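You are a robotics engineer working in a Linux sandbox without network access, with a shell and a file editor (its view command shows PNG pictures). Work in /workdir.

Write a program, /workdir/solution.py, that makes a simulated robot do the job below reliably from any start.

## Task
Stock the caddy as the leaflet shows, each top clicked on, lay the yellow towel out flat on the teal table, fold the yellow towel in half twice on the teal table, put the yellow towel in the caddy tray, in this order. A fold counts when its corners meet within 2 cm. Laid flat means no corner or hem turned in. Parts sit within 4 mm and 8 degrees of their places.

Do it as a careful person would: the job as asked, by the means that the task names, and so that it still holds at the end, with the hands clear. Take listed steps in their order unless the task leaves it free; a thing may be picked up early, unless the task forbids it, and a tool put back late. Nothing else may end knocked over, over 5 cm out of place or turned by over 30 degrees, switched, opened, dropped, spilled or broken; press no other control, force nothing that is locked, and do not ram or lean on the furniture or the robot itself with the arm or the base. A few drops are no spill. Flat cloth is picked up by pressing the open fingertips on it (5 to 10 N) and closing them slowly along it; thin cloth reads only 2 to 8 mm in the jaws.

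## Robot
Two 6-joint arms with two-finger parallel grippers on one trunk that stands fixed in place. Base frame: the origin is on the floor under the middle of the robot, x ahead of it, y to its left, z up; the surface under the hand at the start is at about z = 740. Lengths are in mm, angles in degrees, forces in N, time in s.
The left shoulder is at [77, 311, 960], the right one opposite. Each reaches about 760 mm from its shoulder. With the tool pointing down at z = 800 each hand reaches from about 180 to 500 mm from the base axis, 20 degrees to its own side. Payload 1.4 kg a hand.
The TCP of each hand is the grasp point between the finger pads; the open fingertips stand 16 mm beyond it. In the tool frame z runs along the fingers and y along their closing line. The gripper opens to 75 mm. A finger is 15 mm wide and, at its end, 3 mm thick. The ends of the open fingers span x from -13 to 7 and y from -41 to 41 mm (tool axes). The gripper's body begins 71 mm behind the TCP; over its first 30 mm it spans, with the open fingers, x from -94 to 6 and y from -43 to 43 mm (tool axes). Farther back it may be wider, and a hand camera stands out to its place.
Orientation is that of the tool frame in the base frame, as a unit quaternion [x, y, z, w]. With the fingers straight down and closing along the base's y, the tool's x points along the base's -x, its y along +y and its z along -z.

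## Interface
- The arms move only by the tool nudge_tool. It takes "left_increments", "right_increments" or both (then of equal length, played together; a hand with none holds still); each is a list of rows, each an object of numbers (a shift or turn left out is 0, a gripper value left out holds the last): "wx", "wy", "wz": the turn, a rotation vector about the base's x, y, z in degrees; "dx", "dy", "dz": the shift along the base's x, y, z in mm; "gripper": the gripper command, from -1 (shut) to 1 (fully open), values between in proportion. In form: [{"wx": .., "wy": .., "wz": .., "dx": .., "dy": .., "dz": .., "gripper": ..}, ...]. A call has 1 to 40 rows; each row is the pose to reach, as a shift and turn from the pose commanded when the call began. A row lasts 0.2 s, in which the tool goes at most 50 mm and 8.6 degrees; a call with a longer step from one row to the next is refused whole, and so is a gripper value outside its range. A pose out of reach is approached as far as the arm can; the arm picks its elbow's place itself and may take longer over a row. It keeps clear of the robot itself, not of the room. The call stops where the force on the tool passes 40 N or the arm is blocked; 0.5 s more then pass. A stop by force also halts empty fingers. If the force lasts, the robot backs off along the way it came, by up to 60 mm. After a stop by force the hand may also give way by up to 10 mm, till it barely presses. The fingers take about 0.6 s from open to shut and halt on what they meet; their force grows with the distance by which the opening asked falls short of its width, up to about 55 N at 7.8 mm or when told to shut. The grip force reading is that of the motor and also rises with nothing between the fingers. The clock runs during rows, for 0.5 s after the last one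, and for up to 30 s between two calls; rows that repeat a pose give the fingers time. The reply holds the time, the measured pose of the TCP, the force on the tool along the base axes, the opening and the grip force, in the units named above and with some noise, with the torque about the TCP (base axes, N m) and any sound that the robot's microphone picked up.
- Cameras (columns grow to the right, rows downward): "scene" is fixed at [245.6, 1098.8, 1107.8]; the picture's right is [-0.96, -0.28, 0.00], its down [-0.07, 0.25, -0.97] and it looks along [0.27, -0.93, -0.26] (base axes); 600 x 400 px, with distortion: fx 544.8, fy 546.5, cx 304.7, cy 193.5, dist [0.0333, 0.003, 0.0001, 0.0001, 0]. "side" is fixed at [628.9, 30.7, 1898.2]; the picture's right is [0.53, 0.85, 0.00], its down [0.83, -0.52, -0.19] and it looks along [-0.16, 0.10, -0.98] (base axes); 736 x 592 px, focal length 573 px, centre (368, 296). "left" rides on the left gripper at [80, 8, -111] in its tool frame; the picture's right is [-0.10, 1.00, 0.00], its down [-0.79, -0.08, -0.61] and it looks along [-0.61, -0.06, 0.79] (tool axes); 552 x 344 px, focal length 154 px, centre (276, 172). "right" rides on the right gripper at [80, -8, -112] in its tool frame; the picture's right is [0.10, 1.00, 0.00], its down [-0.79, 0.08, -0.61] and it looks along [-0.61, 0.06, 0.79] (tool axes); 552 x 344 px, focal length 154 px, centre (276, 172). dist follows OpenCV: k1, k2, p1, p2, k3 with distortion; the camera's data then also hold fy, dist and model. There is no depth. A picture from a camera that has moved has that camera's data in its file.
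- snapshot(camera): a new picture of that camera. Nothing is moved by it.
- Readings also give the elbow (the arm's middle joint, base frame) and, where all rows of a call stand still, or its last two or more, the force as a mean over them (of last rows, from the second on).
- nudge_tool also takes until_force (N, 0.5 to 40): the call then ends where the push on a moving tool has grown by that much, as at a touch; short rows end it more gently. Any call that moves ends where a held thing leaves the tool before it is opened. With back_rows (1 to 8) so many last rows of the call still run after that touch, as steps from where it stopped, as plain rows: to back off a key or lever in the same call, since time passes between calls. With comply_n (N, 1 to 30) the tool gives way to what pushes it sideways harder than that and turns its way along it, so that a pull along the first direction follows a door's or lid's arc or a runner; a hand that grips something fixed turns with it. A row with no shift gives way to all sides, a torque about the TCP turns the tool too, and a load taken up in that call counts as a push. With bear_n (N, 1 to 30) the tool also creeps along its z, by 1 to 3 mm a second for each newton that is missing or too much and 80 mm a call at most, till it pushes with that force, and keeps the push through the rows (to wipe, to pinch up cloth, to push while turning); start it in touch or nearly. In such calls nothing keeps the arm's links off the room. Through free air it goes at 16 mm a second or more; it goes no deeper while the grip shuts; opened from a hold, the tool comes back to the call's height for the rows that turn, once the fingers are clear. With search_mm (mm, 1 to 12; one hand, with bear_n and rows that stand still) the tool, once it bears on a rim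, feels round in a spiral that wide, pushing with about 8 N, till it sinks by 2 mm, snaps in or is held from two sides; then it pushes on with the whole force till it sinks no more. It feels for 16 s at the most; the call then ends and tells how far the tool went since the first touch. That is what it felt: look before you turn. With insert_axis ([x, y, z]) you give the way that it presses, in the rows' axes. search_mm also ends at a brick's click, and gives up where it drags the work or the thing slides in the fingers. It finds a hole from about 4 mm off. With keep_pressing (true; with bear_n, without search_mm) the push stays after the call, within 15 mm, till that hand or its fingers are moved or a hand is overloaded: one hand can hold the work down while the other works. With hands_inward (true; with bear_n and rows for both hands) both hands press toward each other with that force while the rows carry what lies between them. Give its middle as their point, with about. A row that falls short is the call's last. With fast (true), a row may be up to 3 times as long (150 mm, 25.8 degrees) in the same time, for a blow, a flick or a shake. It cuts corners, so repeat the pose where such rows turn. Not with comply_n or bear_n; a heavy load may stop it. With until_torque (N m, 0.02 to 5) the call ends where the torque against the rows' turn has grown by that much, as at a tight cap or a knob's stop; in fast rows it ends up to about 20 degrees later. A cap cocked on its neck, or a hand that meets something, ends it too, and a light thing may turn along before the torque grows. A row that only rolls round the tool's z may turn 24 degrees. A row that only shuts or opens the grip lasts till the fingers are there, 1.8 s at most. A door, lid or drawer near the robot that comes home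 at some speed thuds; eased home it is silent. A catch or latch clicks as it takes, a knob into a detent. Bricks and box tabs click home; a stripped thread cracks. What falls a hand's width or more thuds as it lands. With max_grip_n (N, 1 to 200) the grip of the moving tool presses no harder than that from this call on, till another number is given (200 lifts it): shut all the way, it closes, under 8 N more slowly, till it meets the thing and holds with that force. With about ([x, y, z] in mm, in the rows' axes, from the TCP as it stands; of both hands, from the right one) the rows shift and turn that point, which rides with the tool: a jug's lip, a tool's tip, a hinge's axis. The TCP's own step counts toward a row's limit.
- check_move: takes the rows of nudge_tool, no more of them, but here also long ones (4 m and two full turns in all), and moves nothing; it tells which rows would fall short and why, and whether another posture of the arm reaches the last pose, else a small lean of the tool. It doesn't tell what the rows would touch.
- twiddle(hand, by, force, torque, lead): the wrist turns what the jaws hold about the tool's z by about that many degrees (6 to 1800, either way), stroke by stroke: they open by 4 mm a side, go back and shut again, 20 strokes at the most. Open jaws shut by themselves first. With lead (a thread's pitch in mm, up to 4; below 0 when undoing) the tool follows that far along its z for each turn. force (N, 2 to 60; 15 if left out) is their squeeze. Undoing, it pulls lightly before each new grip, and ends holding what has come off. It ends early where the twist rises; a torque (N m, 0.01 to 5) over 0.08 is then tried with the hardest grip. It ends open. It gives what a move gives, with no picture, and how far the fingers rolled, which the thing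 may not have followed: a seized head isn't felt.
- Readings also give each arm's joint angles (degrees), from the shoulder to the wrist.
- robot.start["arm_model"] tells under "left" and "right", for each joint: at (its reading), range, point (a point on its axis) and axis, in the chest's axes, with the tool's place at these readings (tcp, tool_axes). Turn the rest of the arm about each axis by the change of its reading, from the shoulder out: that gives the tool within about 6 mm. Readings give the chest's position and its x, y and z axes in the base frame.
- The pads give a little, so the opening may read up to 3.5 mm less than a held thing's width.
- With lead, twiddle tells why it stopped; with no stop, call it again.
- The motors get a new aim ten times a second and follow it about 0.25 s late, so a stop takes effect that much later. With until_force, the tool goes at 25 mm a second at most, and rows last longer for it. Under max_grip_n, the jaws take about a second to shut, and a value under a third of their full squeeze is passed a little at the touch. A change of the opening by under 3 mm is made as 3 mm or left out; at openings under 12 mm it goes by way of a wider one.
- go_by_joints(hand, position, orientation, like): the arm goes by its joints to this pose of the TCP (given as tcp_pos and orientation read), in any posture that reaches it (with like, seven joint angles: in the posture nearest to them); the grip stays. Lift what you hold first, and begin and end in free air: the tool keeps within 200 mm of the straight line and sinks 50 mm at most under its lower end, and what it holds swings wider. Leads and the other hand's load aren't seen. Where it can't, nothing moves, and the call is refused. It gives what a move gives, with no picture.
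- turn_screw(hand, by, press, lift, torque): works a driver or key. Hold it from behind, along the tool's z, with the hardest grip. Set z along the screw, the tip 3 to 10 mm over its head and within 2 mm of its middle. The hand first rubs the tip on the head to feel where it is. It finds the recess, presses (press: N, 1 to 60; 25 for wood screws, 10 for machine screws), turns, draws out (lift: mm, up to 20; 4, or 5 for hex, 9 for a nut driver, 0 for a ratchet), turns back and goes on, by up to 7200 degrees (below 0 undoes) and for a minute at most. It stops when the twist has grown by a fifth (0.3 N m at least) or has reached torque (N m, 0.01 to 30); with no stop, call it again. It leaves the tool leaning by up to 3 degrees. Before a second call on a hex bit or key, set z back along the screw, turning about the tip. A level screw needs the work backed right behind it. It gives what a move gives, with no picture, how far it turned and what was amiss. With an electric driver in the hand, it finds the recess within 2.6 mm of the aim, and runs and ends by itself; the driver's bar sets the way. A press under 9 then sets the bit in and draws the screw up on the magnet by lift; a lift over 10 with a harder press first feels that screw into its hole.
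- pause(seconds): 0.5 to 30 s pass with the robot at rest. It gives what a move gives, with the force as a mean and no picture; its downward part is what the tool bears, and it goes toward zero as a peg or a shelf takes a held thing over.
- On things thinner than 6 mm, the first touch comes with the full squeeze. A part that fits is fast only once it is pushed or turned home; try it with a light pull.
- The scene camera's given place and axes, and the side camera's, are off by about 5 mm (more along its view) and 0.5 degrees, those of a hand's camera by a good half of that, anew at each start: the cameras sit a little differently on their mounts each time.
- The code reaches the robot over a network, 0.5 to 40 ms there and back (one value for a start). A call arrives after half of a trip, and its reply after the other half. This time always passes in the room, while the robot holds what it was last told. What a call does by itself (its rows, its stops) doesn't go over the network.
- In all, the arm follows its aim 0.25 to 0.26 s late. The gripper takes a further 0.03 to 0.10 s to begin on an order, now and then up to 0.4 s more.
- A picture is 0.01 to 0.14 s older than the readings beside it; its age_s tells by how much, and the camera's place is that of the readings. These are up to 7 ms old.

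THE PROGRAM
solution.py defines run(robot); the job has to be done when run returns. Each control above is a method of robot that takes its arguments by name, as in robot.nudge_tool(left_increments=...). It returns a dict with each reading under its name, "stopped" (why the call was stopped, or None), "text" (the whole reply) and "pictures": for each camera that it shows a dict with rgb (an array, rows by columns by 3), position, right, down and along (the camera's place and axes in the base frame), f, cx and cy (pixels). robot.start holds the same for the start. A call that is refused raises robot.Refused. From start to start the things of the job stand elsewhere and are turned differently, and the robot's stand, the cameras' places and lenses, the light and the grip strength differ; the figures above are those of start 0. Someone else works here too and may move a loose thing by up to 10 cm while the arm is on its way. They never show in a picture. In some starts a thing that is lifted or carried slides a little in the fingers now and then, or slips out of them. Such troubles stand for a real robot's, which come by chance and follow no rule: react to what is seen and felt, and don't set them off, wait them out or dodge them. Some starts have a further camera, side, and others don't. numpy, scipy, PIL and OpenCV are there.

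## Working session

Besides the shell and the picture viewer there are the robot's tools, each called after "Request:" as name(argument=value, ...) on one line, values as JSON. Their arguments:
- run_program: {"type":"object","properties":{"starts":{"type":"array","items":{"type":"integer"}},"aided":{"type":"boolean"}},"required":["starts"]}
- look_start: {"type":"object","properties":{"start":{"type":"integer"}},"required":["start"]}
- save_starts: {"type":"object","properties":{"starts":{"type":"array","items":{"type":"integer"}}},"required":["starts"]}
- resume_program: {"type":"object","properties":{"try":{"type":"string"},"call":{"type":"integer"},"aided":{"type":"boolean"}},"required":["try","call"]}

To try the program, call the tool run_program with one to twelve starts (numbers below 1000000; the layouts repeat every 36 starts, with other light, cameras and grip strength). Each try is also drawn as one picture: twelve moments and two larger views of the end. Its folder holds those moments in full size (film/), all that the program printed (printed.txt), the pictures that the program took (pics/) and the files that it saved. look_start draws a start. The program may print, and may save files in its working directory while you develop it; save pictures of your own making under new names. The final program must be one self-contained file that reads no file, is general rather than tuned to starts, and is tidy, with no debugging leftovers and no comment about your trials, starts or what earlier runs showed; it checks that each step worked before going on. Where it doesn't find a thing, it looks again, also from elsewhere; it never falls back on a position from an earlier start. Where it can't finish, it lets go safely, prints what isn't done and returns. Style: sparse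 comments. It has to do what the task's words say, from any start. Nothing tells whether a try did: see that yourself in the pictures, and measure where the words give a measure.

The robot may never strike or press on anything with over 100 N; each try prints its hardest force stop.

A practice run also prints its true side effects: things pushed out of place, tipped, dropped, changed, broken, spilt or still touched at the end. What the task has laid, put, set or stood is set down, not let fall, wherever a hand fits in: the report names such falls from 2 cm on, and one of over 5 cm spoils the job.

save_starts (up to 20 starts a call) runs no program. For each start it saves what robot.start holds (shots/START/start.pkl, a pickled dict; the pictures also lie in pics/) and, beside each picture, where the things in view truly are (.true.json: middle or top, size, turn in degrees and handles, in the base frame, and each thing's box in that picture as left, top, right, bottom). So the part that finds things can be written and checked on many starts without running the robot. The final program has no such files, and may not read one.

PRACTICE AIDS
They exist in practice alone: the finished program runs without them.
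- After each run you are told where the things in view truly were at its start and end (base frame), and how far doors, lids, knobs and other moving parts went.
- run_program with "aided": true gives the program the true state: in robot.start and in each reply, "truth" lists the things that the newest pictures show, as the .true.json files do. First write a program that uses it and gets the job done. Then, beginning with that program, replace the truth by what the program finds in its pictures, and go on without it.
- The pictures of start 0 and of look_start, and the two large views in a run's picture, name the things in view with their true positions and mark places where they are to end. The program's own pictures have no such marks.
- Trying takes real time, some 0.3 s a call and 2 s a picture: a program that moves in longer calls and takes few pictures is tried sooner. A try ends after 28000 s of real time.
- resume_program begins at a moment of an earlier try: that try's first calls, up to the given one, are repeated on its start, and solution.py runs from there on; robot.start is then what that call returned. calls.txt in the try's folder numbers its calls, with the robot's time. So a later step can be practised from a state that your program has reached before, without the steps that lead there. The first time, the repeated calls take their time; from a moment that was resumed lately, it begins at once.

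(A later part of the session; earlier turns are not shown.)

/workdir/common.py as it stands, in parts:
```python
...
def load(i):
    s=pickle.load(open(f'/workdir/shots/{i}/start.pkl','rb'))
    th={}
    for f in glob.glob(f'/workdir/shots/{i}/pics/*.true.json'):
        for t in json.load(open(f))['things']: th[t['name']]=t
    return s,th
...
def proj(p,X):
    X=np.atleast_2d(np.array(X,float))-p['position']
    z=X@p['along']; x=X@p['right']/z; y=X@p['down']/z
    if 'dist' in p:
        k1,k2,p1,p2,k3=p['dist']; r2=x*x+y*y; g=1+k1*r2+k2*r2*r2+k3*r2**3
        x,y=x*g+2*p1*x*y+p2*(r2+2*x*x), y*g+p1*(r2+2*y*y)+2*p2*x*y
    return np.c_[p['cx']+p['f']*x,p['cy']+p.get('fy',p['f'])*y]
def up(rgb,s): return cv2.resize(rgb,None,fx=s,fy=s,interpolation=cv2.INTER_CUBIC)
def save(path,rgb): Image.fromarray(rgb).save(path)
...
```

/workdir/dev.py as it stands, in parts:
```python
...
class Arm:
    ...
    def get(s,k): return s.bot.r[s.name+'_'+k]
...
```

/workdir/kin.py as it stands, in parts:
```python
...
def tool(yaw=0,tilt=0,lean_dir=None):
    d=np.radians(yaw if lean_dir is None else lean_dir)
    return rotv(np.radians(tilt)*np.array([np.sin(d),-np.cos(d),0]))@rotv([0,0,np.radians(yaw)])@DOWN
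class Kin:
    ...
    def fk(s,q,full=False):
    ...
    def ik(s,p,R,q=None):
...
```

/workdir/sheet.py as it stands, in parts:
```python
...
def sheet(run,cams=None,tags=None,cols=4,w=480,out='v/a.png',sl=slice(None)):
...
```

```bash
cd /workdir; cat dev.py vis0.py; cat t4.py; cat layout.txt | head -60
```

```text
import time, pickle, numpy as np
from kin import *
class Arm:
    def __init__(s,bot,name):
        s.bot=bot; s.name=name
        s.kin=Kin(bot.robot.start['arm_model'][name],np.array([0,0,960.])) if 'arm_model' in bot.robot.start else Kin(pickle.load(open('/workdir/shots/0/start.pkl','rb'))['arm_model'][name],np.array([0,0,960.]))
        s.base=np.array([60,300 if name=='left' else -300.])
        s.cp,s.cR=s.p,s.R
    def get(s,k): return s.bot.r[s.name+'_'+k]
    @property
    def p(s): return np.array(s.get('tcp_pos'))
    @property
    def R(s): return Rot.from_quat(s.get('orientation')).as_matrix()
    @property
    def q(s): return np.radians(np.array(s.get('joint angles'))[[0,1,3,4,5,6]])
    @property
    def f(s): return np.array(s.get('contact_force'))
    @property
    def w(s): return s.get('grip_width')
    def radial(s,p): return np.degrees(np.arctan2(p[1]-s.base[1],p[0]-s.base[0]))
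    def rows(s,p,R,step=40,n=None,grip=None,hold=0):
        d=np.array(p,float)-s.cp; w=np.degrees(logr(R@s.cR.T))
        n=n or max(1,int(np.ceil(max(np.linalg.norm(d)/step,np.linalg.norm(w)/8))))
        out=[]
        for t in list(np.arange(1,n+1)/n)+[1]*hold:
            r=dict(zip(('dx','dy','dz','wx','wy','wz'),map(float,np.r_[d,w]*t)))
            if grip is not None: r['gripper']=grip
            out.append(r)
        return out
    def move(s,p=None,R=None,step=40,n=None,grip=None,hold=0,**kw):
        p=s.cp if p is None else np.array(p,float); R=s.cR if R is None else R
        r=s.bot.call('nudge_tool',**{s.name+'_increments':s.rows(p,R,step,n,grip,hold)},**kw)
        if r['stopped'] or 'bear_n' in kw: s.cp,s.cR=s.p,s.R
        else: s.cp,s.cR=p,R
        return r
    def snap(s,tag=''): return s.bot.snap(s.name,tag)
class Bot:
    def __init__(s,robot):
        s.robot=robot; s.r=dict(robot.start); s.log=[]; s.n=0; s.t0=time.time()
        s.L=Arm(s,'left'); s.Rt=Arm(s,'right')
    def call(s,name,**kw):
        r=getattr(s.robot,name)(**kw); s.n+=1
        s.r.update({k:v for k,v in r.items() if k!='pictures'})
        s.last=r
        return r
    def snap(s,cam,tag=''):
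        r=s.call('snapshot',camera=cam); p=r['pictures'][cam]
        s.log.append(dict(cam=cam,tag=tag,pic={k:v for k,v in p.items()},r={k:v for k,v in s.r.items() if k not in('pictures','text')},n=s.n))
        return p
    def truth(s,name):
        for t in s.r['truth']:
            if t['name']==name: return t
    def save(s): pickle.dump(s.log,open('log.pkl','wb'))
def g_of(w): return float(np.clip(2*w/75-1,-1,1))
def pinch(b,arm,xy,yaw,width=45,tilt=0,force=7,z=740,log=print):
    R=tool(yaw,tilt,arm.radial(xy)); ax=R[:,2]
    tip=np.array([xy[0],xy[1],z]); p=tip-16*ax
    arm.move(p+[0,0,90],R,grip=g_of(width)); arm.move(p+[0,0,14],R,step=25)
    rows=[{'gripper':g_of(width)}]*8
    r=b.call('nudge_tool',**{arm.name+'_increments':rows},bear_n=force,insert_axis=[0,0,-1])
    log('press',r['stopped'],arm.p,arm.f,r['time'])
    rows=[{'gripper':g_of(w)} for w in np.linspace(width,0,10)]+[{'gripper':-1}]*2
    r=b.call('nudge_tool',**{arm.name+'_increments':rows},bear_n=force,insert_axis=[0,0,-1])
    log('shut',r['stopped'],arm.p,arm.f,arm.w,arm.get('gripper_force'),r['time'])
    arm.cp,arm.cR=arm.p,R
from common import *
from kin import *
from scipy.spatial import ConvexHull
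ZB=765.5
def samp(img,pts):
    pts=np.asarray(pts,np.float32)-0.5
    sh=pts.shape[:-1]; q=pts.reshape(-1,2); n=len(q); pad=(-n)%512
    q=np.r_[q,np.zeros((pad,2),np.float32)].reshape(-1,512,2)
    o=cv2.remap(img,q,None,cv2.INTER_LINEAR,borderMode=cv2.BORDER_REPLICATE)
    return o.reshape((-1,)+img.shape[2:])[:n].reshape(sh+img.shape[2:])
class Pic:
    def __init__(s,d):
        s.rgb=d['rgb'].astype(np.float32); s.f=d['f']; s.c=np.array([d['cx'],d['cy']])
        u,_,v=np.linalg.svd(np.column_stack([d['right'],d['down'],d['along']])); s.R=u@v; s.p=np.array(d['position'],float)
        s.R0,s.p0=s.R.copy(),s.p.copy()
        x=np.log(cv2.GaussianBlur(s.rgb,(0,0),0.7)+4)
        s.u=x[...,0]-x[...,1]; s.v=x[...,2]-x[...,1]; s.l=x.mean(2)
        s.teal=((s.u<-0.15)&(s.v>-0.2)&(s.v<0.2)).astype(np.float32)
        s.wood=((s.u>0.15)&(s.v<-0.2)).astype(np.float32)
        s.ok=np.ones(s.u.shape,np.float32)
        cv2.fillPoly(s.ok,[np.array([(150,344),(150,215),(222,138),(252,138),(252,215),(300,215),(300,138),(328,138),(402,215),(402,344)])],0)
        s.ok[:2]=0;s.ok[-2:]=0;s.ok[:,:2]=0;s.ok[:,-2:]=0
    def proj(s,X,R=None,p=None):
        c=(X-(s.p if p is None else p))@(s.R if R is None else R)
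        return s.c+s.f*c[...,:2]/np.maximum(c[...,2:],1)
def seg(a,b,n,m=0.04):
    t=np.linspace(m,1-m,n)[:,None]; a=np.array(a,float);b=np.array(b,float)
    d=(b-a)/np.linalg.norm(b-a)
    return a+t*(b-a),np.tile(d,(n,1))
def circ(c,r,n=24):
    a=np.linspace(0,2*np.pi,n,endpoint=False)
    return np.array(c)+r*np.c_[np.cos(a),np.sin(a),0*a],np.c_[-np.sin(a),np.cos(a),0*a]
def normals(pic,X,T):
    a=pic.proj(X); t=pic.proj(X+0.5*T)-a; t/=np.linalg.norm(t,axis=1)[:,None]+1e-9
    return a,np.c_[-t[:,1],t[:,0]]
def edges(pic,a,n,span,feat):
    ts=np.arange(-span-1,span+1.01,0.5)
    pr=samp(feat,a[:,None]+ts[None,:,None]*n[:,None])
    g=pr[:,4:]-pr[:,:-4]; t=ts[2:-2]
    k=np.clip(np.argmax(g,1),1,len(t)-2); i=np.arange(len(a))
    g0,g1,g2=g[i,k-1],g[i,k],g[i,k+1]
    off=t[k]+0.5*np.clip(0.5*(g0-g2)/np.minimum(g0-2*g1+g2,-1e-6),-1,1)
    return off,g1
def model(pic,th,wells=None):
    c=np.array(th['waxing caddy']['centre']); t=np.array(th['teal table']['top'])
    X=[];T=[];K=[]
    for a,b,top,n in (((113,148),(-113,148),770,24),((-113,148),(-113,-72),770,20),((-113,-84),(-113,-148),ZB,8),((-113,-148),(113,-148),ZB,24),((113,-148),(113,-84),ZB,8),((113,-72),(113,148),770,20)):
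        a=c[:2]+a;b=c[:2]+b; d=b-a; out=np.array([d[1],-d[0]])
        z=740 if (pic.p[:2]-a)@out>0 else top
        x,tt=seg([*a,z],[*b,z],n); X.append(x);T.append(tt);K+=[0 if z>740 else 3]*n
    cs=[np.array([t[0]+a*340,t[1]+b*700]) for a,b in((1,1),(-1,1),(-1,-1),(1,-1))]
    for i in (0,1,2):
        if i==1 and pic.p[0]<cs[1][0]+10: continue
        x,tt=seg([*cs[i],740],[*cs[(i+1)%4],740],60 if i==1 else 20); X.append(x);T.append(-tt);K+=[1]*len(x)
    if wells is not None:
        for dx,dy,r in wells:
            x,tt=circ([c[0]+dx,c[1]+dy,ZB],r); X.append(x);T.append(tt);K+=[2]*len(x)
    return np.vstack(X),np.vstack(T),np.array(K)
def coarse(pic,th):
    X,T,K=model(pic,th); a,n=normals(pic,X,T)
    vis=(samp(pic.ok,a)>0.9)&((X-pic.p)@pic.R[:,2]>30)
    X,T,K,n=X[vis],T[vis],K[vis],n[vis]
    best=np.zeros(3)
    for st,w,sg in((1.5,4,2.5),(0.5,2,1.2)):
        te=cv2.GaussianBlur(pic.teal,(0,0),sg)
        g=np.arange(-w,w+1)*st; W=np.array(np.meshgrid(g,g,g)).reshape(3,-1).T+best
        Rs=Rot.from_rotvec(np.radians(W)).as_matrix()@pic.R0
        c=np.einsum('nj,kjl->knl',X-pic.p,Rs); a=pic.c+pic.f*c[...,:2]/np.maximum(c[...,2:],1)
        sc=(samp(te,a+1.5*sg*n)-samp(te,a-1.5*sg*n)).sum(1)-0.05*(W**2).sum(1)
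        best=W[np.argmax(sc)]
    pic.R=rotv(np.radians(best))@pic.R0
def fine(pic,th,wells=None,spans=(4,3,2,2,2),sp=8):
    f1=pic.rgb[...,1]*0.5+pic.rgb[...,2]*0.5-pic.rgb[...,0]
    f2=pic.rgb.mean(2)
    for span in spans:
        X,T,K=model(pic,th,wells); a,n=normals(pic,X,T)
        vis=(samp(pic.ok,a+3*n)>0.9)&(samp(pic.ok,a-3*n)>0.9)&((X-pic.p)@pic.R[:,2]>30)
        o1,g1=edges(pic,a,n,span,f1); o2,g2=edges(pic,a,n,span,f2)
        off=np.where(K==2,o2,o1); g=np.where(K==2,g2,g1)
        b=a+off[:,None]*n
        vis&=g>8
        vis&=(K==2)|(samp(pic.teal,b+2.5*n)>0.5)
        vis&=(K==1)|(samp(pic.wood,b-2*n)>0.5)
        X,n,b,K=X[vis],n[vis],b[vis],K[vis]
        for it in range(3):
            def res(d): return ((pic.proj(X,rotv(d[3:]*0.01)@pic.R,pic.p+d[:3])-b)*n).sum(1)
            r=res(np.zeros(6)); J=np.array([(res(np.eye(6)[i]*0.01)-r)/0.01 for i in range(6)]).T
            w=1/(1+(r/0.6)**2)/0.5**2*np.where(K==3,0.3,1)
            H=J.T@(J*w[:,None]); P=np.diag([1/sp**2]*3+[1e-2]*3)
            d=-np.linalg.solve(H+P,J.T@(w*r)+P@np.r_[pic.p-pic.p0,0,0,0])
            pic.p=pic.p+d[:3]; pic.R=rotv(d[3:]*0.01)@pic.R
    pic.obs=(X,n,b,K); pic.H=H; pic.r=r
    return r,H
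from vis0 import *
from scipy.optimize import least_squares
np.set_printoptions(precision=2,suppress=True,linewidth=200)
out=pickle.load(open('calib.pkl','rb'))
for (st,arm),(D,m,th) in out.items():
    K=Kin(m,np.array([0,0,960.])); print(st,arm)
    for i,d in enumerate(D):
        p,R,P,A=K.fk(d['q'],True)
        com=[(P[1]+P[2])/2,(P[2]+P[3])/2,(P[3]+P[4])/2,P[5],p+R@np.array([-35,0,-100])]
        ms=[1.4,1.0,0.4,0.4,0.9]
        tau=np.array([sum(ms[k]*9.81e-3*np.cross(com[k]-P[j],[0,0,-1])@A[j] for k in range(5) if k+1>=j) for j in range(6)])
        d.update(P=P,A=A,tau=tau,fp=p,fR=R)
        d['dir']=np.zeros(6)
        if i and not d['tag']: d['dir']=np.sign(d['q']-D[i-1]['q'])
    D=[d for d in D if not d['tag']]
    def pose(d,x):
        dq=np.radians(x[:6]+x[12:18]*d['tau']+x[18:24]*d['dir']+x[29:35]*(d['q']-K.at))
        p,R=K.fk(d['q']+dq); dR=R@d['fR'].T
        B=rotv(np.radians([x[27],x[28],0]))
        return B@dR@d['cR0']@rotv(np.radians(x[9:12])), K.pt[0]+B@(p+dR@(d['cp0']-d['fp'])+R@x[6:9]-K.pt[0])+x[24:27]
    def pix(d,x):
        R,p=pose(d,x); X,n,b,k=d['obs']; c=(X-p)@R
        return ((np.array([276,172])+153.9*c[:,:2]/c[:,2:]-b)*n).sum(1)
    z=1e-3
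    for name,fl,pl,bt,sc in(('offs',z,z,z,z),('flex',.3,z,z,z),('play',.3,.3,z,z),('btilt',.3,.3,2,z),('scale',.3,.3,2,1)):
        sg=np.array([3]*6+[4]*3+[.5]*3+[fl]*6+[pl]*6+[20]*3+[bt]*2+[sc]*6)
        f=lambda x: np.concatenate([pix(d,x)[::3] for d in D]+[0.5*x/sg])
        r=least_squares(f,np.zeros(len(sg)),loss='soft_l1',f_scale=0.5,x_scale=sg,max_nfev=15); x=r.x
        print('  ',name,'med px %.3f'%np.median(abs(r.fun[:-len(sg)])),'off',x[:6],'mount',x[6:12],'base',x[24:29],*(['flex',x[12:18]] if fl>z else []),*(['play',x[18:24]] if pl>z else []),*(['sc',x[29:]] if sc>z else []))
0 ['scene', 'right', 'left', 'side'] L [264.5, 458.0, 963.1] R [345.6, -190.1, 963.7] [-0.2, -0.0, 960.0]
     wax tin [382.0, 108.0, 760.0] [52.0, 52.0, 40.0] 0.0 0 
     wax applicator [652.0, 172.0, 759.0] [48.0, 48.0, 38.0] -18.0 0 
     polish bottle [520.0, 111.0, 789.0] [40.0, 40.0, 98.0] -108.0 0 
     wax tin lid [603.0, -18.0, 746.0] [59.0, 59.0, 13.0] 128.0 0 
     polish cap [366.0, -45.0, 750.0] [23.0, 23.0, 20.0] -174.0 0 
     applicator grip [449.0, 77.0, 754.0] [30.0, 30.0, 28.0] 172.0 0 
     yellow towel [484.0, -262.0, 760.0] None None  0.36
     teal table [591.0, 0.0, 740.0] [1390.0, 676.0] -90.0  
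     caddy tray [420.0, 340.0, 748.0] [206.0, 206.0] -90.0  
     waxing caddy [420.0, 305.0, 755.0] [296.0, 226.0, 30.0] -90.0 0 
1 ['scene', 'right', 'left', 'side'] L [319.9, 92.2, 964.7] R [309.5, -129.1, 965.6] [0.0, 0.1, 959.8]
     wax tin [453.0, -47.0, 760.0] [52.0, 52.0, 40.0] 180.0 0 
     wax applicator [251.0, 84.0, 759.0] [48.0, 48.0, 38.0] 173.0 0 
     polish bottle [398.0, 85.0, 789.0] [40.0, 40.0, 98.0] -176.0 0 
     wax tin lid [370.0, -4.0, 746.0] [59.0, 59.0, 13.0] 10.0 0 
     polish cap [296.0, 28.0, 750.0] [23.0, 23.0, 20.0] 14.0 0 
     applicator grip [491.0, 131.0, 754.0] [30.0, 30.0, 28.0] -27.0 0 
     yellow towel [350.0, -308.0, 762.0] None None  0.29
     teal table [491.0, 0.0, 740.0] [1390.0, 676.0] -90.0  
     caddy tray [320.0, 340.0, 748.0] [206.0, 206.0] -90.0  
     waxing caddy [320.0, 305.0, 755.0] [296.0, 226.0, 30.0] -90.0 0 
2 ['scene', 'right', 'left', 'side'] L [274.7, 5.3, 966.8] R [306.4, -247.0, 993.7] [-0.1, 0.1, 960.1]
     wax tin [636.0, -157.0, 760.0] [52.0, 52.0, 40.0] -37.0 0 
     wax applicator [383.0, -191.0, 759.0] [48.0, 48.0, 38.0] 64.0 0 
     polish bottle [556.0, 4.0, 789.0] [40.0, 40.0, 98.0] -73.0 0 
     wax tin lid [475.0, -114.0, 746.0] [59.0, 59.0, 13.0] 28.0 0 
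     polish cap [345.0, -83.0, 750.0] [23.0, 23.0, 20.0] -77.0 0 
     applicator grip [573.0, -86.0, 754.0] [30.0, 30.0, 28.0] -3.0 0 
     yellow towel [450.0, -425.0, 761.0] None None  0.34
     teal table [541.0, -150.0, 740.0] [1390.0, 676.0] -90.0  
     caddy tray [370.0, 190.0, 748.0] [206.0, 206.0] -90.0  
     waxing caddy [370.0, 155.0, 755.0] [296.0, 226.0, 30.0] -90.0 0 
3 ['scene', 'right', 'left', 'side'] L [344.2, 191.1, 963.9] R [308.5, -127.6, 964.0] [0.2, -0.0, 959.9]
     wax tin [300.0, 143.0, 760.0] [52.0, 52.0, 40.0] 19.0 0 
     wax applicator [495.0, 80.0, 759.0] [48.0, 48.0, 38.0] -177.0 0 
     polish bottle [265.0, 5.0, 789.0] [40.0, 40.0, 98.0] -171.0 0 
     wax tin lid [420.0, 87.0, 746.0] [59.0, 59.0, 13.0] -86.0 0 
     polish cap [367.0, 1.0, 750.0] [23.0, 23.0, 20.0] 164.0 0 
     applicator grip [199.0, 134.0, 754.0] [30.0, 30.0, 28.0] 93.0 0 
     yellow towel [334.0, -258.0, 761.0] None None  0.35
     teal table [491.0, 50.0, 740.0] [1390.0, 676.0] -90.0  
     caddy tray [320.0, 390.0, 748.0] [206.0, 206.0] -90.0  
     waxing caddy [320.0, 355.0, 755.0] [296.0, 226.0, 30.0] -90.0 0 
     leaflet [636.0, 372.0, 873.0] [420.0, 193.0, 265.0] -93.0 0 
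4 ['scene', 'right', 'left', 'side'] L [301.0, 142.6, 964.2] R [352.4, -177.3, 963.5] [-0.1, 0.2, 960.1]
     wax tin [393.0, -69.0, 760.0] [52.0, 52.0, 40.0] 145.0 0 
     wax applicator [433.0, 62.0, 759.0] [48.0, 48.0, 38.0] 13.0 0 
     polish bottle [515.0, 84.0, 789.0] [40.0, 40.0, 98.0] -35.0 0 
     wax tin lid [542.0, -6.0, 746.0] [59.0, 59.0, 13.0] -95.0 0 
     polish cap [662.0, -65.0, 750.0] [23.0, 23.0, 20.0] 154.0 0 
     applicator grip [641.0, 38.0, 754.0] [30.0, 30.0, 28.0] -167.0 0 
     yellow towel [506.0, -260.0, 758.0] None None  0.39
     teal table [641.0, 0.0, 740.0] [1390.0, 676.0] -90.0  
     caddy tray [470.0, 340.0, 748.0] [206.0, 206.0] -90.0  
     waxing caddy [470.0, 305.0, 755.0] [296.0, 226.0, 30.0] -90.0 0 
5 ['scene', 'right', 'left', 'side'] L [301.4, 141.0, 964.3] R [265.3, -64.1, 963.7] [0.3, -0.1, 960.1]
     wax tin [319.0, 152.0, 760.0] [52.0, 52.0, 40.0] 83.0 0 
     wax applicator [598.0, 13.0, 759.0] [48.0, 48.0, 38.0] 107.0 0 
     polish bottle [521.0, 123.0, 789.0] [40.0, 40.0, 98.0] 114.0 0 
```

View /workdir/start0/pics/000_side.png

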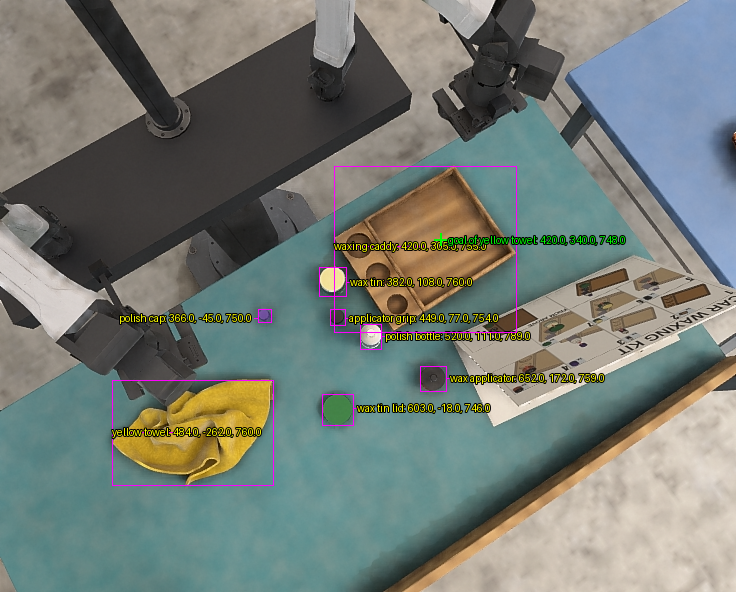

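```bash
cd /workdir; cat sheet.py; cat t10.py; cat solution.py; python3 -c "
import pickle
L=pickle.load(open('runs/006_start1/log.pkl','rb'))
for i,e in enumerate(L): print(i,e['cam'],e['tag'],e['r'][e['cam']+'_tcp_pos'] if e['cam'] in('left','right') else '', e['r'].get(e['cam']+'_grip_width'))
s=pickle.load(open('shots/0/start.pkl','rb'))
print(s.keys()); print(s['arm_model']['left'])
print({k:v for k,v in s['pictures']['left'].items() if k!='rgb'})
"
```

```text
import sys
from common import *
def sheet(run,cams=None,tags=None,cols=4,w=480,out='v/a.png',sl=slice(None)):
    log=pickle.load(open(f'runs/{run}/log.pkl','rb'))
    ims=[]
    for e in log:
        if cams and e['cam'] not in cams: continue
        if tags and not any(e['tag'].startswith(t) for t in tags): continue
        a=e['pic']['rgb']; k=min(w/a.shape[1],w*0.7/a.shape[0]); a=cv2.resize(a,None,fx=k,fy=k,interpolation=cv2.INTER_AREA if k<1 else cv2.INTER_CUBIC)
        im=np.zeros((int(w*.7)+1,w+1,3),np.uint8); im[:a.shape[0],:a.shape[1]]=a
        cv2.putText(im,f"{e['n']} {e['cam']} {e['tag']}",(4,14),0,0.5,(255,255,0),1,cv2.LINE_AA); ims.append(im)
    ims=ims[sl]
    while len(ims)%cols: ims.append(ims[0]*0)
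    save(out,np.vstack([np.hstack(ims[i:i+cols]) for i in range(0,len(ims),cols)]))
if __name__=='__main__': sheet(sys.argv[1])
from vis0 import *
ims=[]
for cam in('left','right'):
    log=pickle.load(open('runs/004_start10/log.pkl','rb'))
    S=np.array([e['pic']['rgb'] for e in log if e['cam']==cam]).astype(np.float32)
    m=S.mean(0)[130:300,140:420]
    im=up((255*(m/200).clip(0,1)**0.6).astype(np.uint8),5)
    for x in range(140,420,10): cv2.line(im,((x-140)*5,0),((x-140)*5,8),(255,0,0)); cv2.putText(im,str(x),((x-140)*5-10,20),0,0.35,(255,0,0))
    for y in range(130,300,10): cv2.line(im,(0,(y-130)*5),(8,(y-130)*5),(255,0,0)); cv2.putText(im,str(y),(10,(y-130)*5+4),0,0.35,(255,0,0))
    ims.append(im)
save('v/a.png',ims[0])
import sys; sys.path.insert(0,'/workdir')
from dev import *
def run(robot):
    b=Bot(robot); L,R=b.L,b.Rt
    rec=[]
    def note(arm,tag): rec.append(dict(arm=arm.name,tag=tag,cp=arm.cp.copy(),cR=arm.cR.copy(),p=arm.p,R=arm.R,q=arm.q,f=np.array(b.r.get(arm.name+'_mean force',arm.f)),f1=arm.f,t=np.array(arm.get('ft_torque')),stopped=b.r['stopped'],time=b.r['time']))
    c=np.array(b.truth('waxing caddy')['centre'])
    try:
        R.move([330,-330,1000],tool(0,10))
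        L.move([c[0]-20,c[1]-60,900],tool(-10,10))
        q0,_=L.kin.ik(L.cp,L.cR,L.q)
        for a in (3,3.3,3.6,3.3,3,2.7,2.4,2.1,1.8,0,-0.3,0,0.3,0.6,0.9,1.2):
            p,Rr=L.kin.fk(q0+np.radians(a)*np.array([1,1,-1,1,1,1])); L.move(p,Rr,hold=1); note(L,'step')
        for n in ('polish bottle','polish cap','wax applicator','applicator grip','wax tin','wax tin lid'):
            t=b.truth(n); p=np.array(t['centre'])
            rad=L.radial(p); d=np.array([np.cos(np.radians(rad)),np.sin(np.radians(rad)),0])
            for tilt,back,z in((0,10,865),(25,40,865)):
                P=np.r_[(p-back*d)[:2],z]
                if L.kin.ik(P,tool(rad,tilt),L.q)[1]<0.5: L.move(P,tool(rad,tilt),hold=1); note(L,'free'); L.snap(n)
        L.move([c[0]-30,c[1]+35,880],tool(0,0),grip=-1,hold=2); L.snap('closed')
        for xy,tilt in (([c[0]-30,c[1]+35],0),([c[0]+40,c[1]],20)):
            Rr=tool(L.radial(xy),tilt)
            L.move([*xy,830],Rr); L.move([*xy,785],Rr,hold=2); note(L,'above')
            for z in (775,768,761,754,747,740,730,720,730,740,754,768,785):
                L.move([*xy,z],Rr,n=2,hold=3); note(L,'press')
            L.move([*xy,830],Rr)
        r=L.move([*xy,740],Rr,step=5,until_force=5); print(r['text']); note(L,'until')
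        L.move(L.cp+[0,0,60],hold=2); note(L,'after')
        L.snap('tray')
    finally:
        b.save(); pickle.dump(rec,open('rec.pkl','wb'))
0 left polish bottle [390.0, 90.2, 866.1] 75.0
1 left polish bottle [364.3, 106.4, 864.1] 75.0
2 left polish cap [289.3, 36.5, 866.2] 75.0
3 left polish cap [269.7, 58.4, 864.7] 75.0
4 left wax applicator [244.2, 91.9, 865.9] 75.0
5 left wax applicator [225.1, 113.6, 865.0] 75.0
6 left applicator grip [480.3, 134.1, 864.6] 75.0
7 left applicator grip [454.9, 145.0, 863.8] 75.0
8 left wax tin [423.6, -20.1, 866.9] 75.0
9 left wax tin lid [363.0, 3.2, 866.2] 75.0
10 left wax tin lid [341.5, 24.3, 863.7] 75.0
11 left closed [290.3, 338.9, 879.4] 0.0
12 left tray [362.2, 305.3, 824.9] 0.0
dict_keys(['stopped', 'text', 'time', 'left_tcp_pos', 'left_orientation', 'left_contact_force', 'left_ft_torque', 'left_grip_width', 'left_gripper_force', 'left_joint angles', 'left_elbow', 'right_tcp_pos', 'right_orientation', 'right_contact_force', 'right_ft_torque', 'right_grip_width', 'right_gripper_force', 'right_joint angles', 'right_elbow', 'chest position', 'chest axes', 'pictures', 'arm_model'])
{'at': [-32.14, 4.83, 0.0, 103.41, 71.59, 90.58, -32.07], 'range': [[-148.0, 173.0], [-88.0, 118.0], [0.0, 0.0], [2.0, 175.0], [-88.0, 88.0], [2.0, 178.0], [-118.0, 118.0]], 'point': [[60.0, 300.0, -40.9], [76.9, 310.6, 0.0], [76.9, 310.6, 0.0], [95.8, 322.4, 263.1], [308.7, 456.2, 243.3], [342.3, 477.4, 169.5], [308.8, 456.7, 134.0]], 'axis': [[0.0, 0.0, -1.0], [-0.532, 0.8468, 0.0], [0.0, 0.0, 0.0], [-0.532, 0.8468, 0.0], [-0.532, 0.8468, 0.0], [0.8468, 0.532, 0.0029], [0.0029, -0.0102, 0.9999]], 'slides': [False, False, False, False, False, False, False], 'tcp': [264.4, 458.0, 3.2], 'tool_axes': [[-1.0, -0.0013, 0.0029], [-0.0013, 0.9999, 0.0102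], [-0.0029, 0.0102, -0.9999]]}
{'position': array([ 184.4,  464.1, 1075. ]), 'right': array([0.0942, 0.9955, 0.0097]), 'down': array([ 0.788 , -0.0805,  0.6104]), 'along': array([ 0.6085, -0.0499, -0.792 ]), 'f': 153.9, 'cx': 276.0, 'cy': 172.0, 'age_s': 0.038}
```

```bash
cd /workdir; python3 -c "
from sheet import *
sheet('006_start1',cols=3,w=552,sl=slice(0,12))
"
```

```text
(no output)
```

View /workdir/v/a.png

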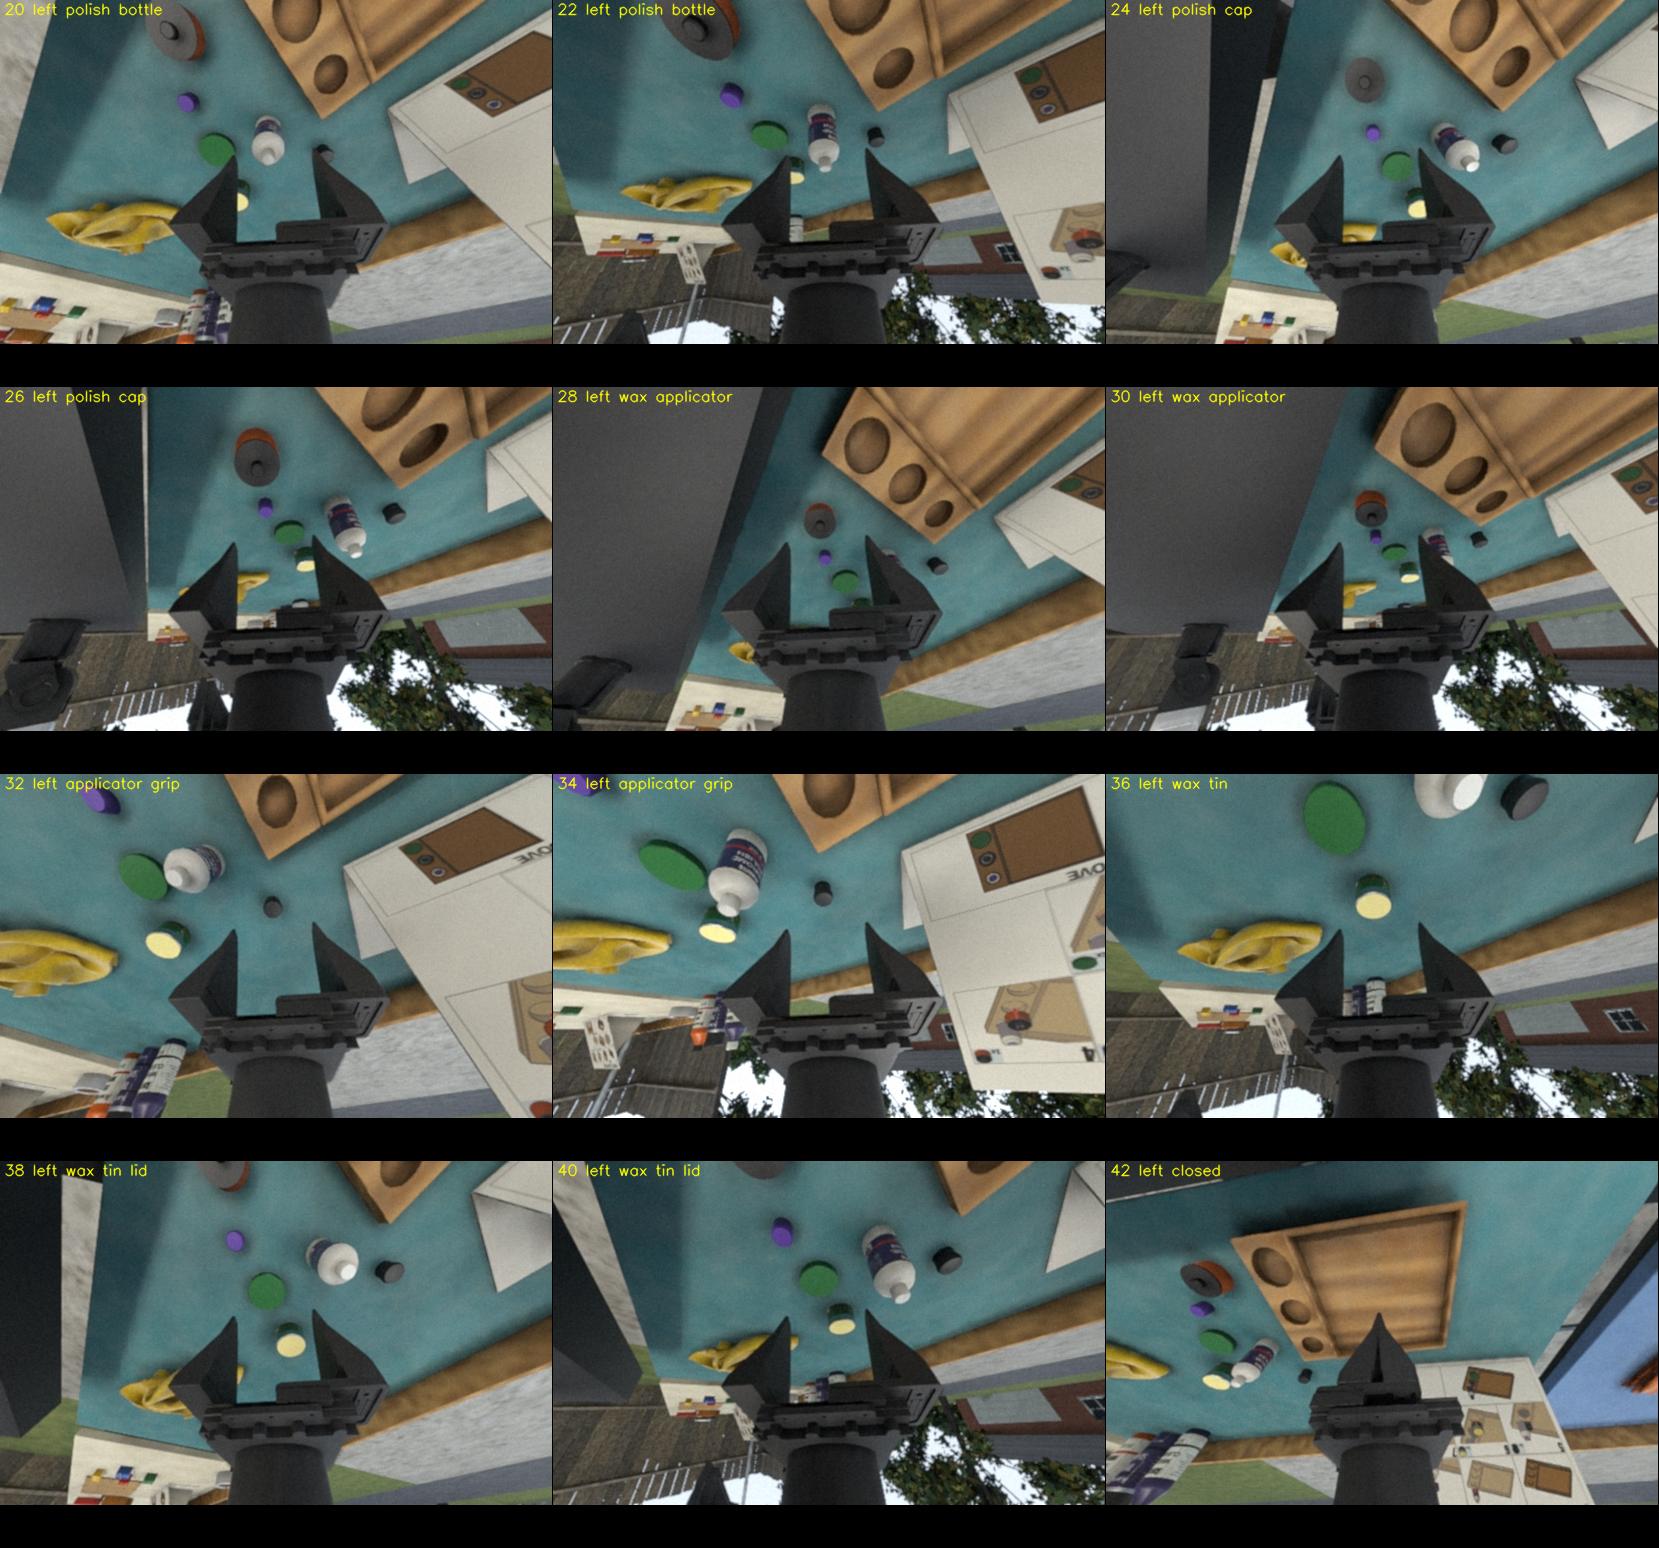

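```bash
cd /workdir; cat > t11.py <<'E'
from common import *
from kin import *
H={'wax tin':36,'wax applicator':33,'polish bottle':58,'wax tin lid':16,'polish cap':19,'applicator grip':20}
rows=[]
for i in range(36):
    s,th=load(i); K={a:Kin(s['arm_model'][a],np.array([0,0,960.])) for a in('left','right')}
    for n,h in H.items():
        if n not in th: continue
        c=th[n]['centre']; res={}
        for a,b in(('left',300),('right',-300)):
            rad=np.degrees(np.arctan2(c[1]-b,c[0]-60)); r=np.hypot(c[1]-b,c[0]-60); res[a]=99
            for t in range(0,70,5):
                if r>490+4.2*t+30: continue
                q0=np.radians([-rad,50,90,50-t,90,0]); 
                if K[a].ik(np.array([c[0],c[1],740+h]),tool(rad,t),q0)[1]<0.5: res[a]=t;break
        rows.append((min(res.values()),res['left'],res['right'],i,n,c[:2]))
rows.sort(reverse=True)
for r in rows[:22]: print(r)
print(np.histogram([r[1] for r in rows],[0,5,15,25,35,45,100]))
s,th=load(0); k=Kin(s['arm_model']['left'],np.array([0,0,960.]))
for q in ([0,50,90,50,90,0],[0,60,60,50,90,0]): print(k.fk(np.radians(q)))
E
python3 t11.py; python3 -c "
from common import *
print([ (i,round(load(i)[1]['waxing caddy']['centre'][0]),round(load(i)[1]['waxing caddy']['centre'][1])) for i in range(36)])"
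```

```text
(55, 55, 99, 27, 'polish bottle', [722.0, 80.0])
(45, 45, 50, 24, 'wax tin', [656.0, 20.0])
(45, 45, 45, 32, 'wax tin lid', [654.0, -10.0])
(45, 45, 45, 14, 'wax tin', [657.0, 16.0])
(40, 55, 40, 4, 'polish cap', [662.0, -65.0])
(40, 40, 99, 28, 'wax applicator', [696.0, 160.0])
(35, 45, 35, 33, 'polish bottle', [637.0, -39.0])
(35, 35, 50, 28, 'wax tin lid', [645.0, 68.0])
(35, 35, 45, 4, 'applicator grip', [641.0, 38.0])
(30, 40, 30, 8, 'wax applicator', [610.0, -48.0])
(30, 35, 30, 19, 'applicator grip', [606.0, -15.0])
(30, 35, 30, 0, 'wax tin lid', [603.0, -18.0])
(30, 30, 99, 18, 'wax tin lid', [652.0, 163.0])
(30, 30, 99, 0, 'wax applicator', [652.0, 172.0])
(30, 30, 60, 8, 'wax tin lid', [643.0, 107.0])
(30, 30, 55, 19, 'polish bottle', [626.0, 107.0])
(30, 30, 35, 5, 'wax applicator', [598.0, 13.0])
(30, 30, 30, 26, 'applicator grip', [594.0, -2.0])
(30, 30, 30, 12, 'wax tin', [594.0, 9.0])
(25, 99, 25, 2, 'wax tin', [636.0, -157.0])
(25, 25, 60, 14, 'wax tin lid', [615.0, 143.0])
(25, 25, 55, 26, 'wax tin', [625.0, 125.0])
(array([104,  40,  24,  27,  11,  10]), array([  0,   5,  15,  25,  35,  45, 100]))
(array([400.58548469, 299.99394041, 751.54701489]), array([[-9.84807279e-01, -5.29815452e-05, -1.73650855e-01],
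       [-6.41258091e-05,  9.99999996e-01,  5.85658999e-05],
       [ 1.73650852e-01,  6.88116262e-05, -9.84807279e-01]]))
(array([549.17191498, 299.99132252, 777.11840137]), array([[-9.84808223e-01, -7.22587933e-05,  1.73645499e-01],
       [-6.41257925e-05,  9.99999997e-01,  5.24469987e-05],
       [-1.73645503e-01,  4.05150803e-05, -9.84808224e-01]]))
[(0, 420, 305), (1, 320, 305), (2, 370, 155), (3, 320, 355), (4, 470, 305), (5, 370, 355), (6, 370, 255), (7, 370, 355), (8, 420, 305), (9, 370, 255), (10, 370, 355), (11, 370, 305), (12, 370, 205), (13, 320, 205), (14, 420, 305), (15, 320, 155), (16, 320, 255), (17, 370, 205), (18, 420, 405), (19, 420, 305), (20, 320, 405), (21, 420, 305), (22, 420, 155), (23, 320, 305), (24, 420, 305), (25, 370, 305), (26, 420, 305), (27, 470, 355), (28, 470, 355), (29, 420, 305), (30, 320, 305), (31, 320, 255), (32, 420, 255), (33, 420, 205), (34, 370, 355), (35, 420, 355)]
```

```bash
cd /workdir; ls runs/006_start1/film runs/005_start18/film; python3 -c "
from common import *
import glob
ims=[]
for f in ['runs/006_start3/film/'+x for x in sorted(__import__('os').listdir('runs/006_start3/film'))][:12]:
    a=np.array(Image.open(f).convert('RGB')); print(f,a.shape)
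ims=[]
for i in (0,1,2,3,4,5,7,9):
    s,th=load(i); p=s['pictures']['scene']; c=proj(p,np.array(s['left_tcp_pos'])+[0,0,80])[0]
    a=cv2.getRectSubPix(p['rgb'],(200,200),(float(c[0]),float(c[1]))); ims.append((255*(up(a,2)/255)**0.6).astype(np.uint8))
save('v/a.png',np.vstack([np.hstack(ims[:4]),np.hstack(ims[4:])]))
"
```

```text
runs/005_start18/film:
00_0s.png
01_6s.png
02_11s.png
03_13s.png
04_19s.png
05_19s.png
06_25s.png
07_25s.png
08_29s.png
09_39s.png
10_39s.png
11_39s.png

runs/006_start1/film:
00_0s.png
01_5s.png
02_17s.png
03_22s.png
04_34s.png
05_40s.png
06_52s.png
07_57s.png
08_68s.png
09_74s.png
10_88s.png
11_89s.png
runs/006_start3/film/00_0s.png (400, 640, 3)
runs/006_start3/film/01_6s.png (400, 640, 3)
runs/006_start3/film/02_17s.png (400, 640, 3)
runs/006_start3/film/03_23s.png (400, 640, 3)
runs/006_start3/film/04_34s.png (400, 640, 3)
runs/006_start3/film/05_39s.png (400, 640, 3)
runs/006_start3/film/06_51s.png (400, 640, 3)
runs/006_start3/film/07_57s.png (400, 640, 3)
runs/006_start3/film/08_68s.png (400, 640, 3)
runs/006_start3/film/09_74s.png (400, 640, 3)
runs/006_start3/film/10_88s.png (400, 640, 3)
runs/006_start3/film/11_89s.png (400, 640, 3)
```

View /workdir/v/a.png

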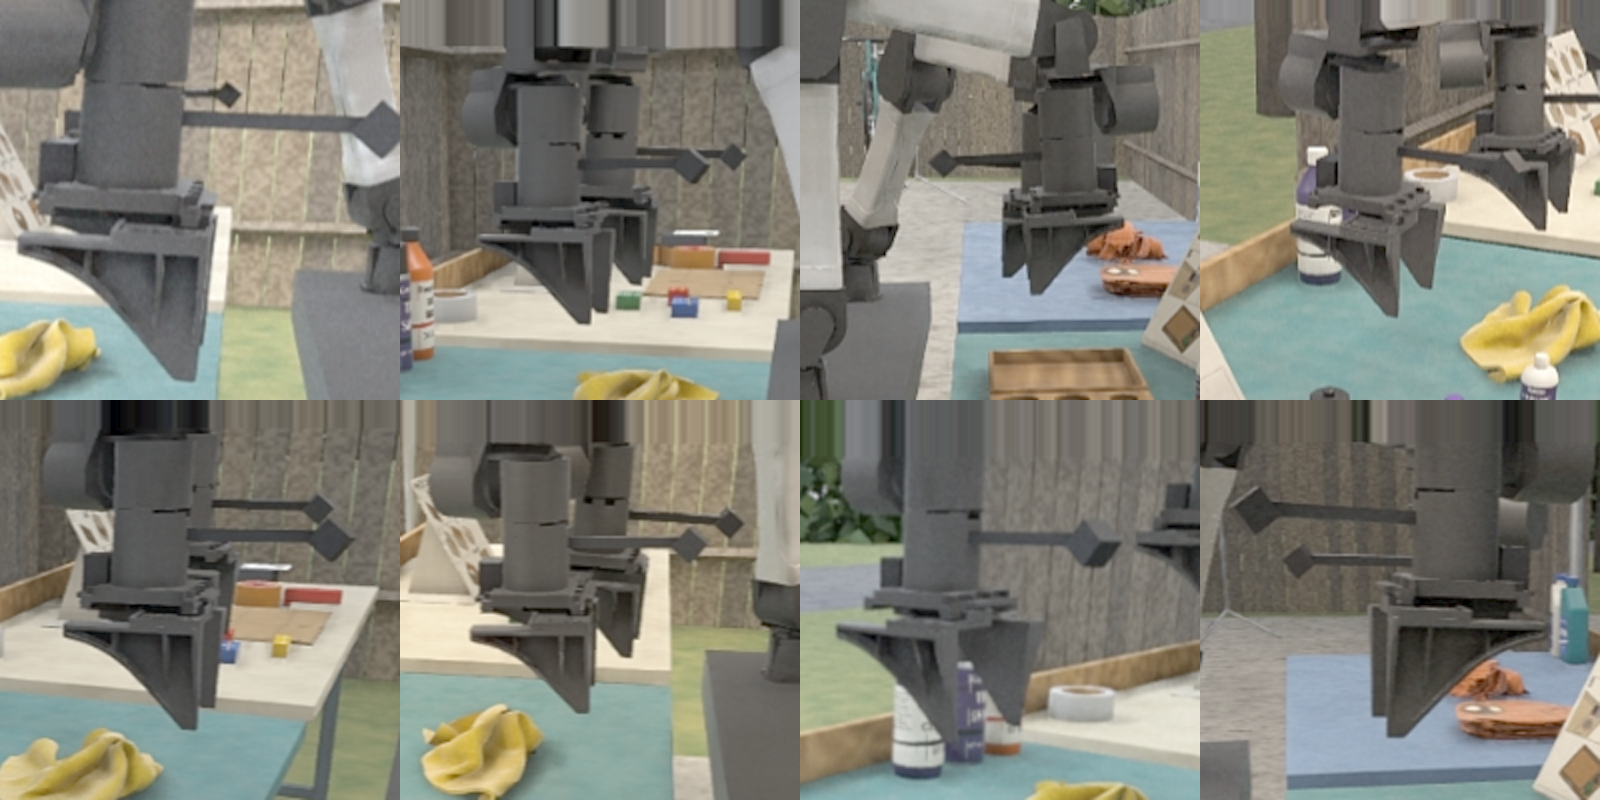

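```bash
cd /workdir; python3 t4.py | grep -E "^[0-9]|btilt"; cat t3.py; python3 - <<'E'
from common import *
from kin import *
np.set_printoptions(precision=3,suppress=True)
for i in (0,1,2,3):
  s,th=load(i)
  for a in ('left','right'):
    p=s['pictures'][a]; R=Rot.from_quat(s[a+'_orientation']).as_matrix(); t=np.array(s[a+'_tcp_pos'])
    print(i,a,(p['position']-t)@R,(R.T@np.column_stack([p['right'],p['down'],p['along']])).T.ravel(),p['f'],p['cx'],p['cy'],p['rgb'].shape)
print(sorted(set((load(i)[0]['pictures'][a]['f'],load(i)[0]['pictures'][a]['rgb'].shape,'dist' in load(i)[0]['pictures'][a]) for i in range(36) for a in('left','right'))))
E
```

```text
6 left
   btilt med px 0.235 off [-0.   -0.14  0.41 -1.61 -0.44  1.43] mount [ 0.84  2.61 -2.47 -0.09  0.26  0.09] base [-5.31  2.52  4.05  0.05 -0.59] flex [-0.    0.04 -0.01  0.5   1.22 -0.13] play [-0.09  0.   -0.   -0.01 -0.05 -0.04]
6 right
   btilt med px 0.293 off [ 0.1   0.91 -0.04 -3.6   0.43  0.49] mount [-0.72 -3.13 -1.52 -0.25 -0.26 -0.07] base [-11.6    1.58   6.94  -0.61  -0.7 ] flex [-0.    0.01  0.01  0.17  0.35  0.08] play [-0.09 -0.02  0.01 -0.   -0.06  0.03]
10 left
   btilt med px 0.225 off [ 0.02 -0.12  1.25  2.37  0.51  4.15] mount [ 6.75 -0.2  -3.76  0.17  0.1  -0.34] base [15.86  2.4   1.19 -0.15 -0.84] flex [-0.    0.05 -0.03  0.63  0.7   0.05] play [-0.08 -0.04  0.01 -0.   -0.03 -0.03]
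10 right
   btilt med px 0.266 off [-0.59 -0.79 -0.4   2.42 -1.54 -1.21] mount [ 1.45 -3.45 -6.35  0.31 -0.04  0.04] base [ 9.02 -0.26 -6.91 -0.02 -0.29] flex [ 0.    0.07  0.03 -0.03  0.41 -0.  ] play [-0.06 -0.01  0.04 -0.04 -0.04 -0.02]
from vis0 import *
WELLS=[(-72,-113,27.2),(0,-113,25.2),(72,-113,21.2)]
out={}
for run,st in(('004_start6',6),('004_start10',10)):
    s,th=load(st); log=pickle.load(open(f'runs/{run}/log.pkl','rb'))
    for arm in('left','right'):
        D=[]
        for e in log:
            if e['cam']!=arm: continue
            pic=Pic(e['pic']); coarse(pic,th); fine(pic,th); r,H=fine(pic,th,WELLS,(3,2,2))
            D.append(dict(q=np.radians(np.array(e['r'][arm+'_joint angles'])[[0,1,3,4,5,6]]),p=np.array(e['r'][arm+'_tcp_pos']),R=Rot.from_quat(e['r'][arm+'_orientation']).as_matrix(),cp0=pic.p0,cR0=pic.R0,cp=pic.p,cR=pic.R,H=H,obs=pic.obs,r=r,tag=e['tag']))
        out[st,arm]=(D,s['arm_model'][arm],th)
pickle.dump(out,open('calib.pkl','wb'))
0 left [  80.533    7.378 -111.511] [-0.096  0.995 -0.    -0.785 -0.076 -0.614 -0.612 -0.059  0.789] 153.9 276.0 172.0 (344, 552, 3)
0 right [  81.723   -7.73  -111.585] [ 0.1    0.995  0.002 -0.785  0.08  -0.614 -0.611  0.06   0.789] 153.9 276.0 172.0 (344, 552, 3)
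1 left [  79.317    7.751 -111.366] [-0.094  0.996 -0.001 -0.787 -0.075 -0.612 -0.609 -0.057  0.791] 153.9 276.0 172.0 (344, 552, 3)
1 right [  78.649   -8.919 -111.792] [ 0.099  0.995 -0.    -0.787  0.078 -0.612 -0.609  0.061  0.79 ] 153.9 276.0 172.0 (344, 552, 3)
2 left [  79.961    6.884 -111.639] [-0.098  0.995 -0.    -0.787 -0.077 -0.612 -0.609 -0.06   0.791] 153.9 276.0 172.0 (344, 552, 3)
2 right [  81.905   -8.738 -111.904] [ 0.098  0.995  0.    -0.787  0.077 -0.612 -0.609  0.06   0.791] 153.9 276.0 172.0 (344, 552, 3)
3 left [  80.294    7.977 -111.377] [-0.098  0.995 -0.001 -0.786 -0.078 -0.613 -0.61  -0.059  0.79 ] 153.9 276.0 172.0 (344, 552, 3)
3 right [  79.48    -6.112 -111.758] [ 0.096  0.995 -0.002 -0.787  0.074 -0.612 -0.609  0.06   0.791] 153.9 276.0 172.0 (344, 552, 3)
[(153.9, (344, 552, 3), False)]
```

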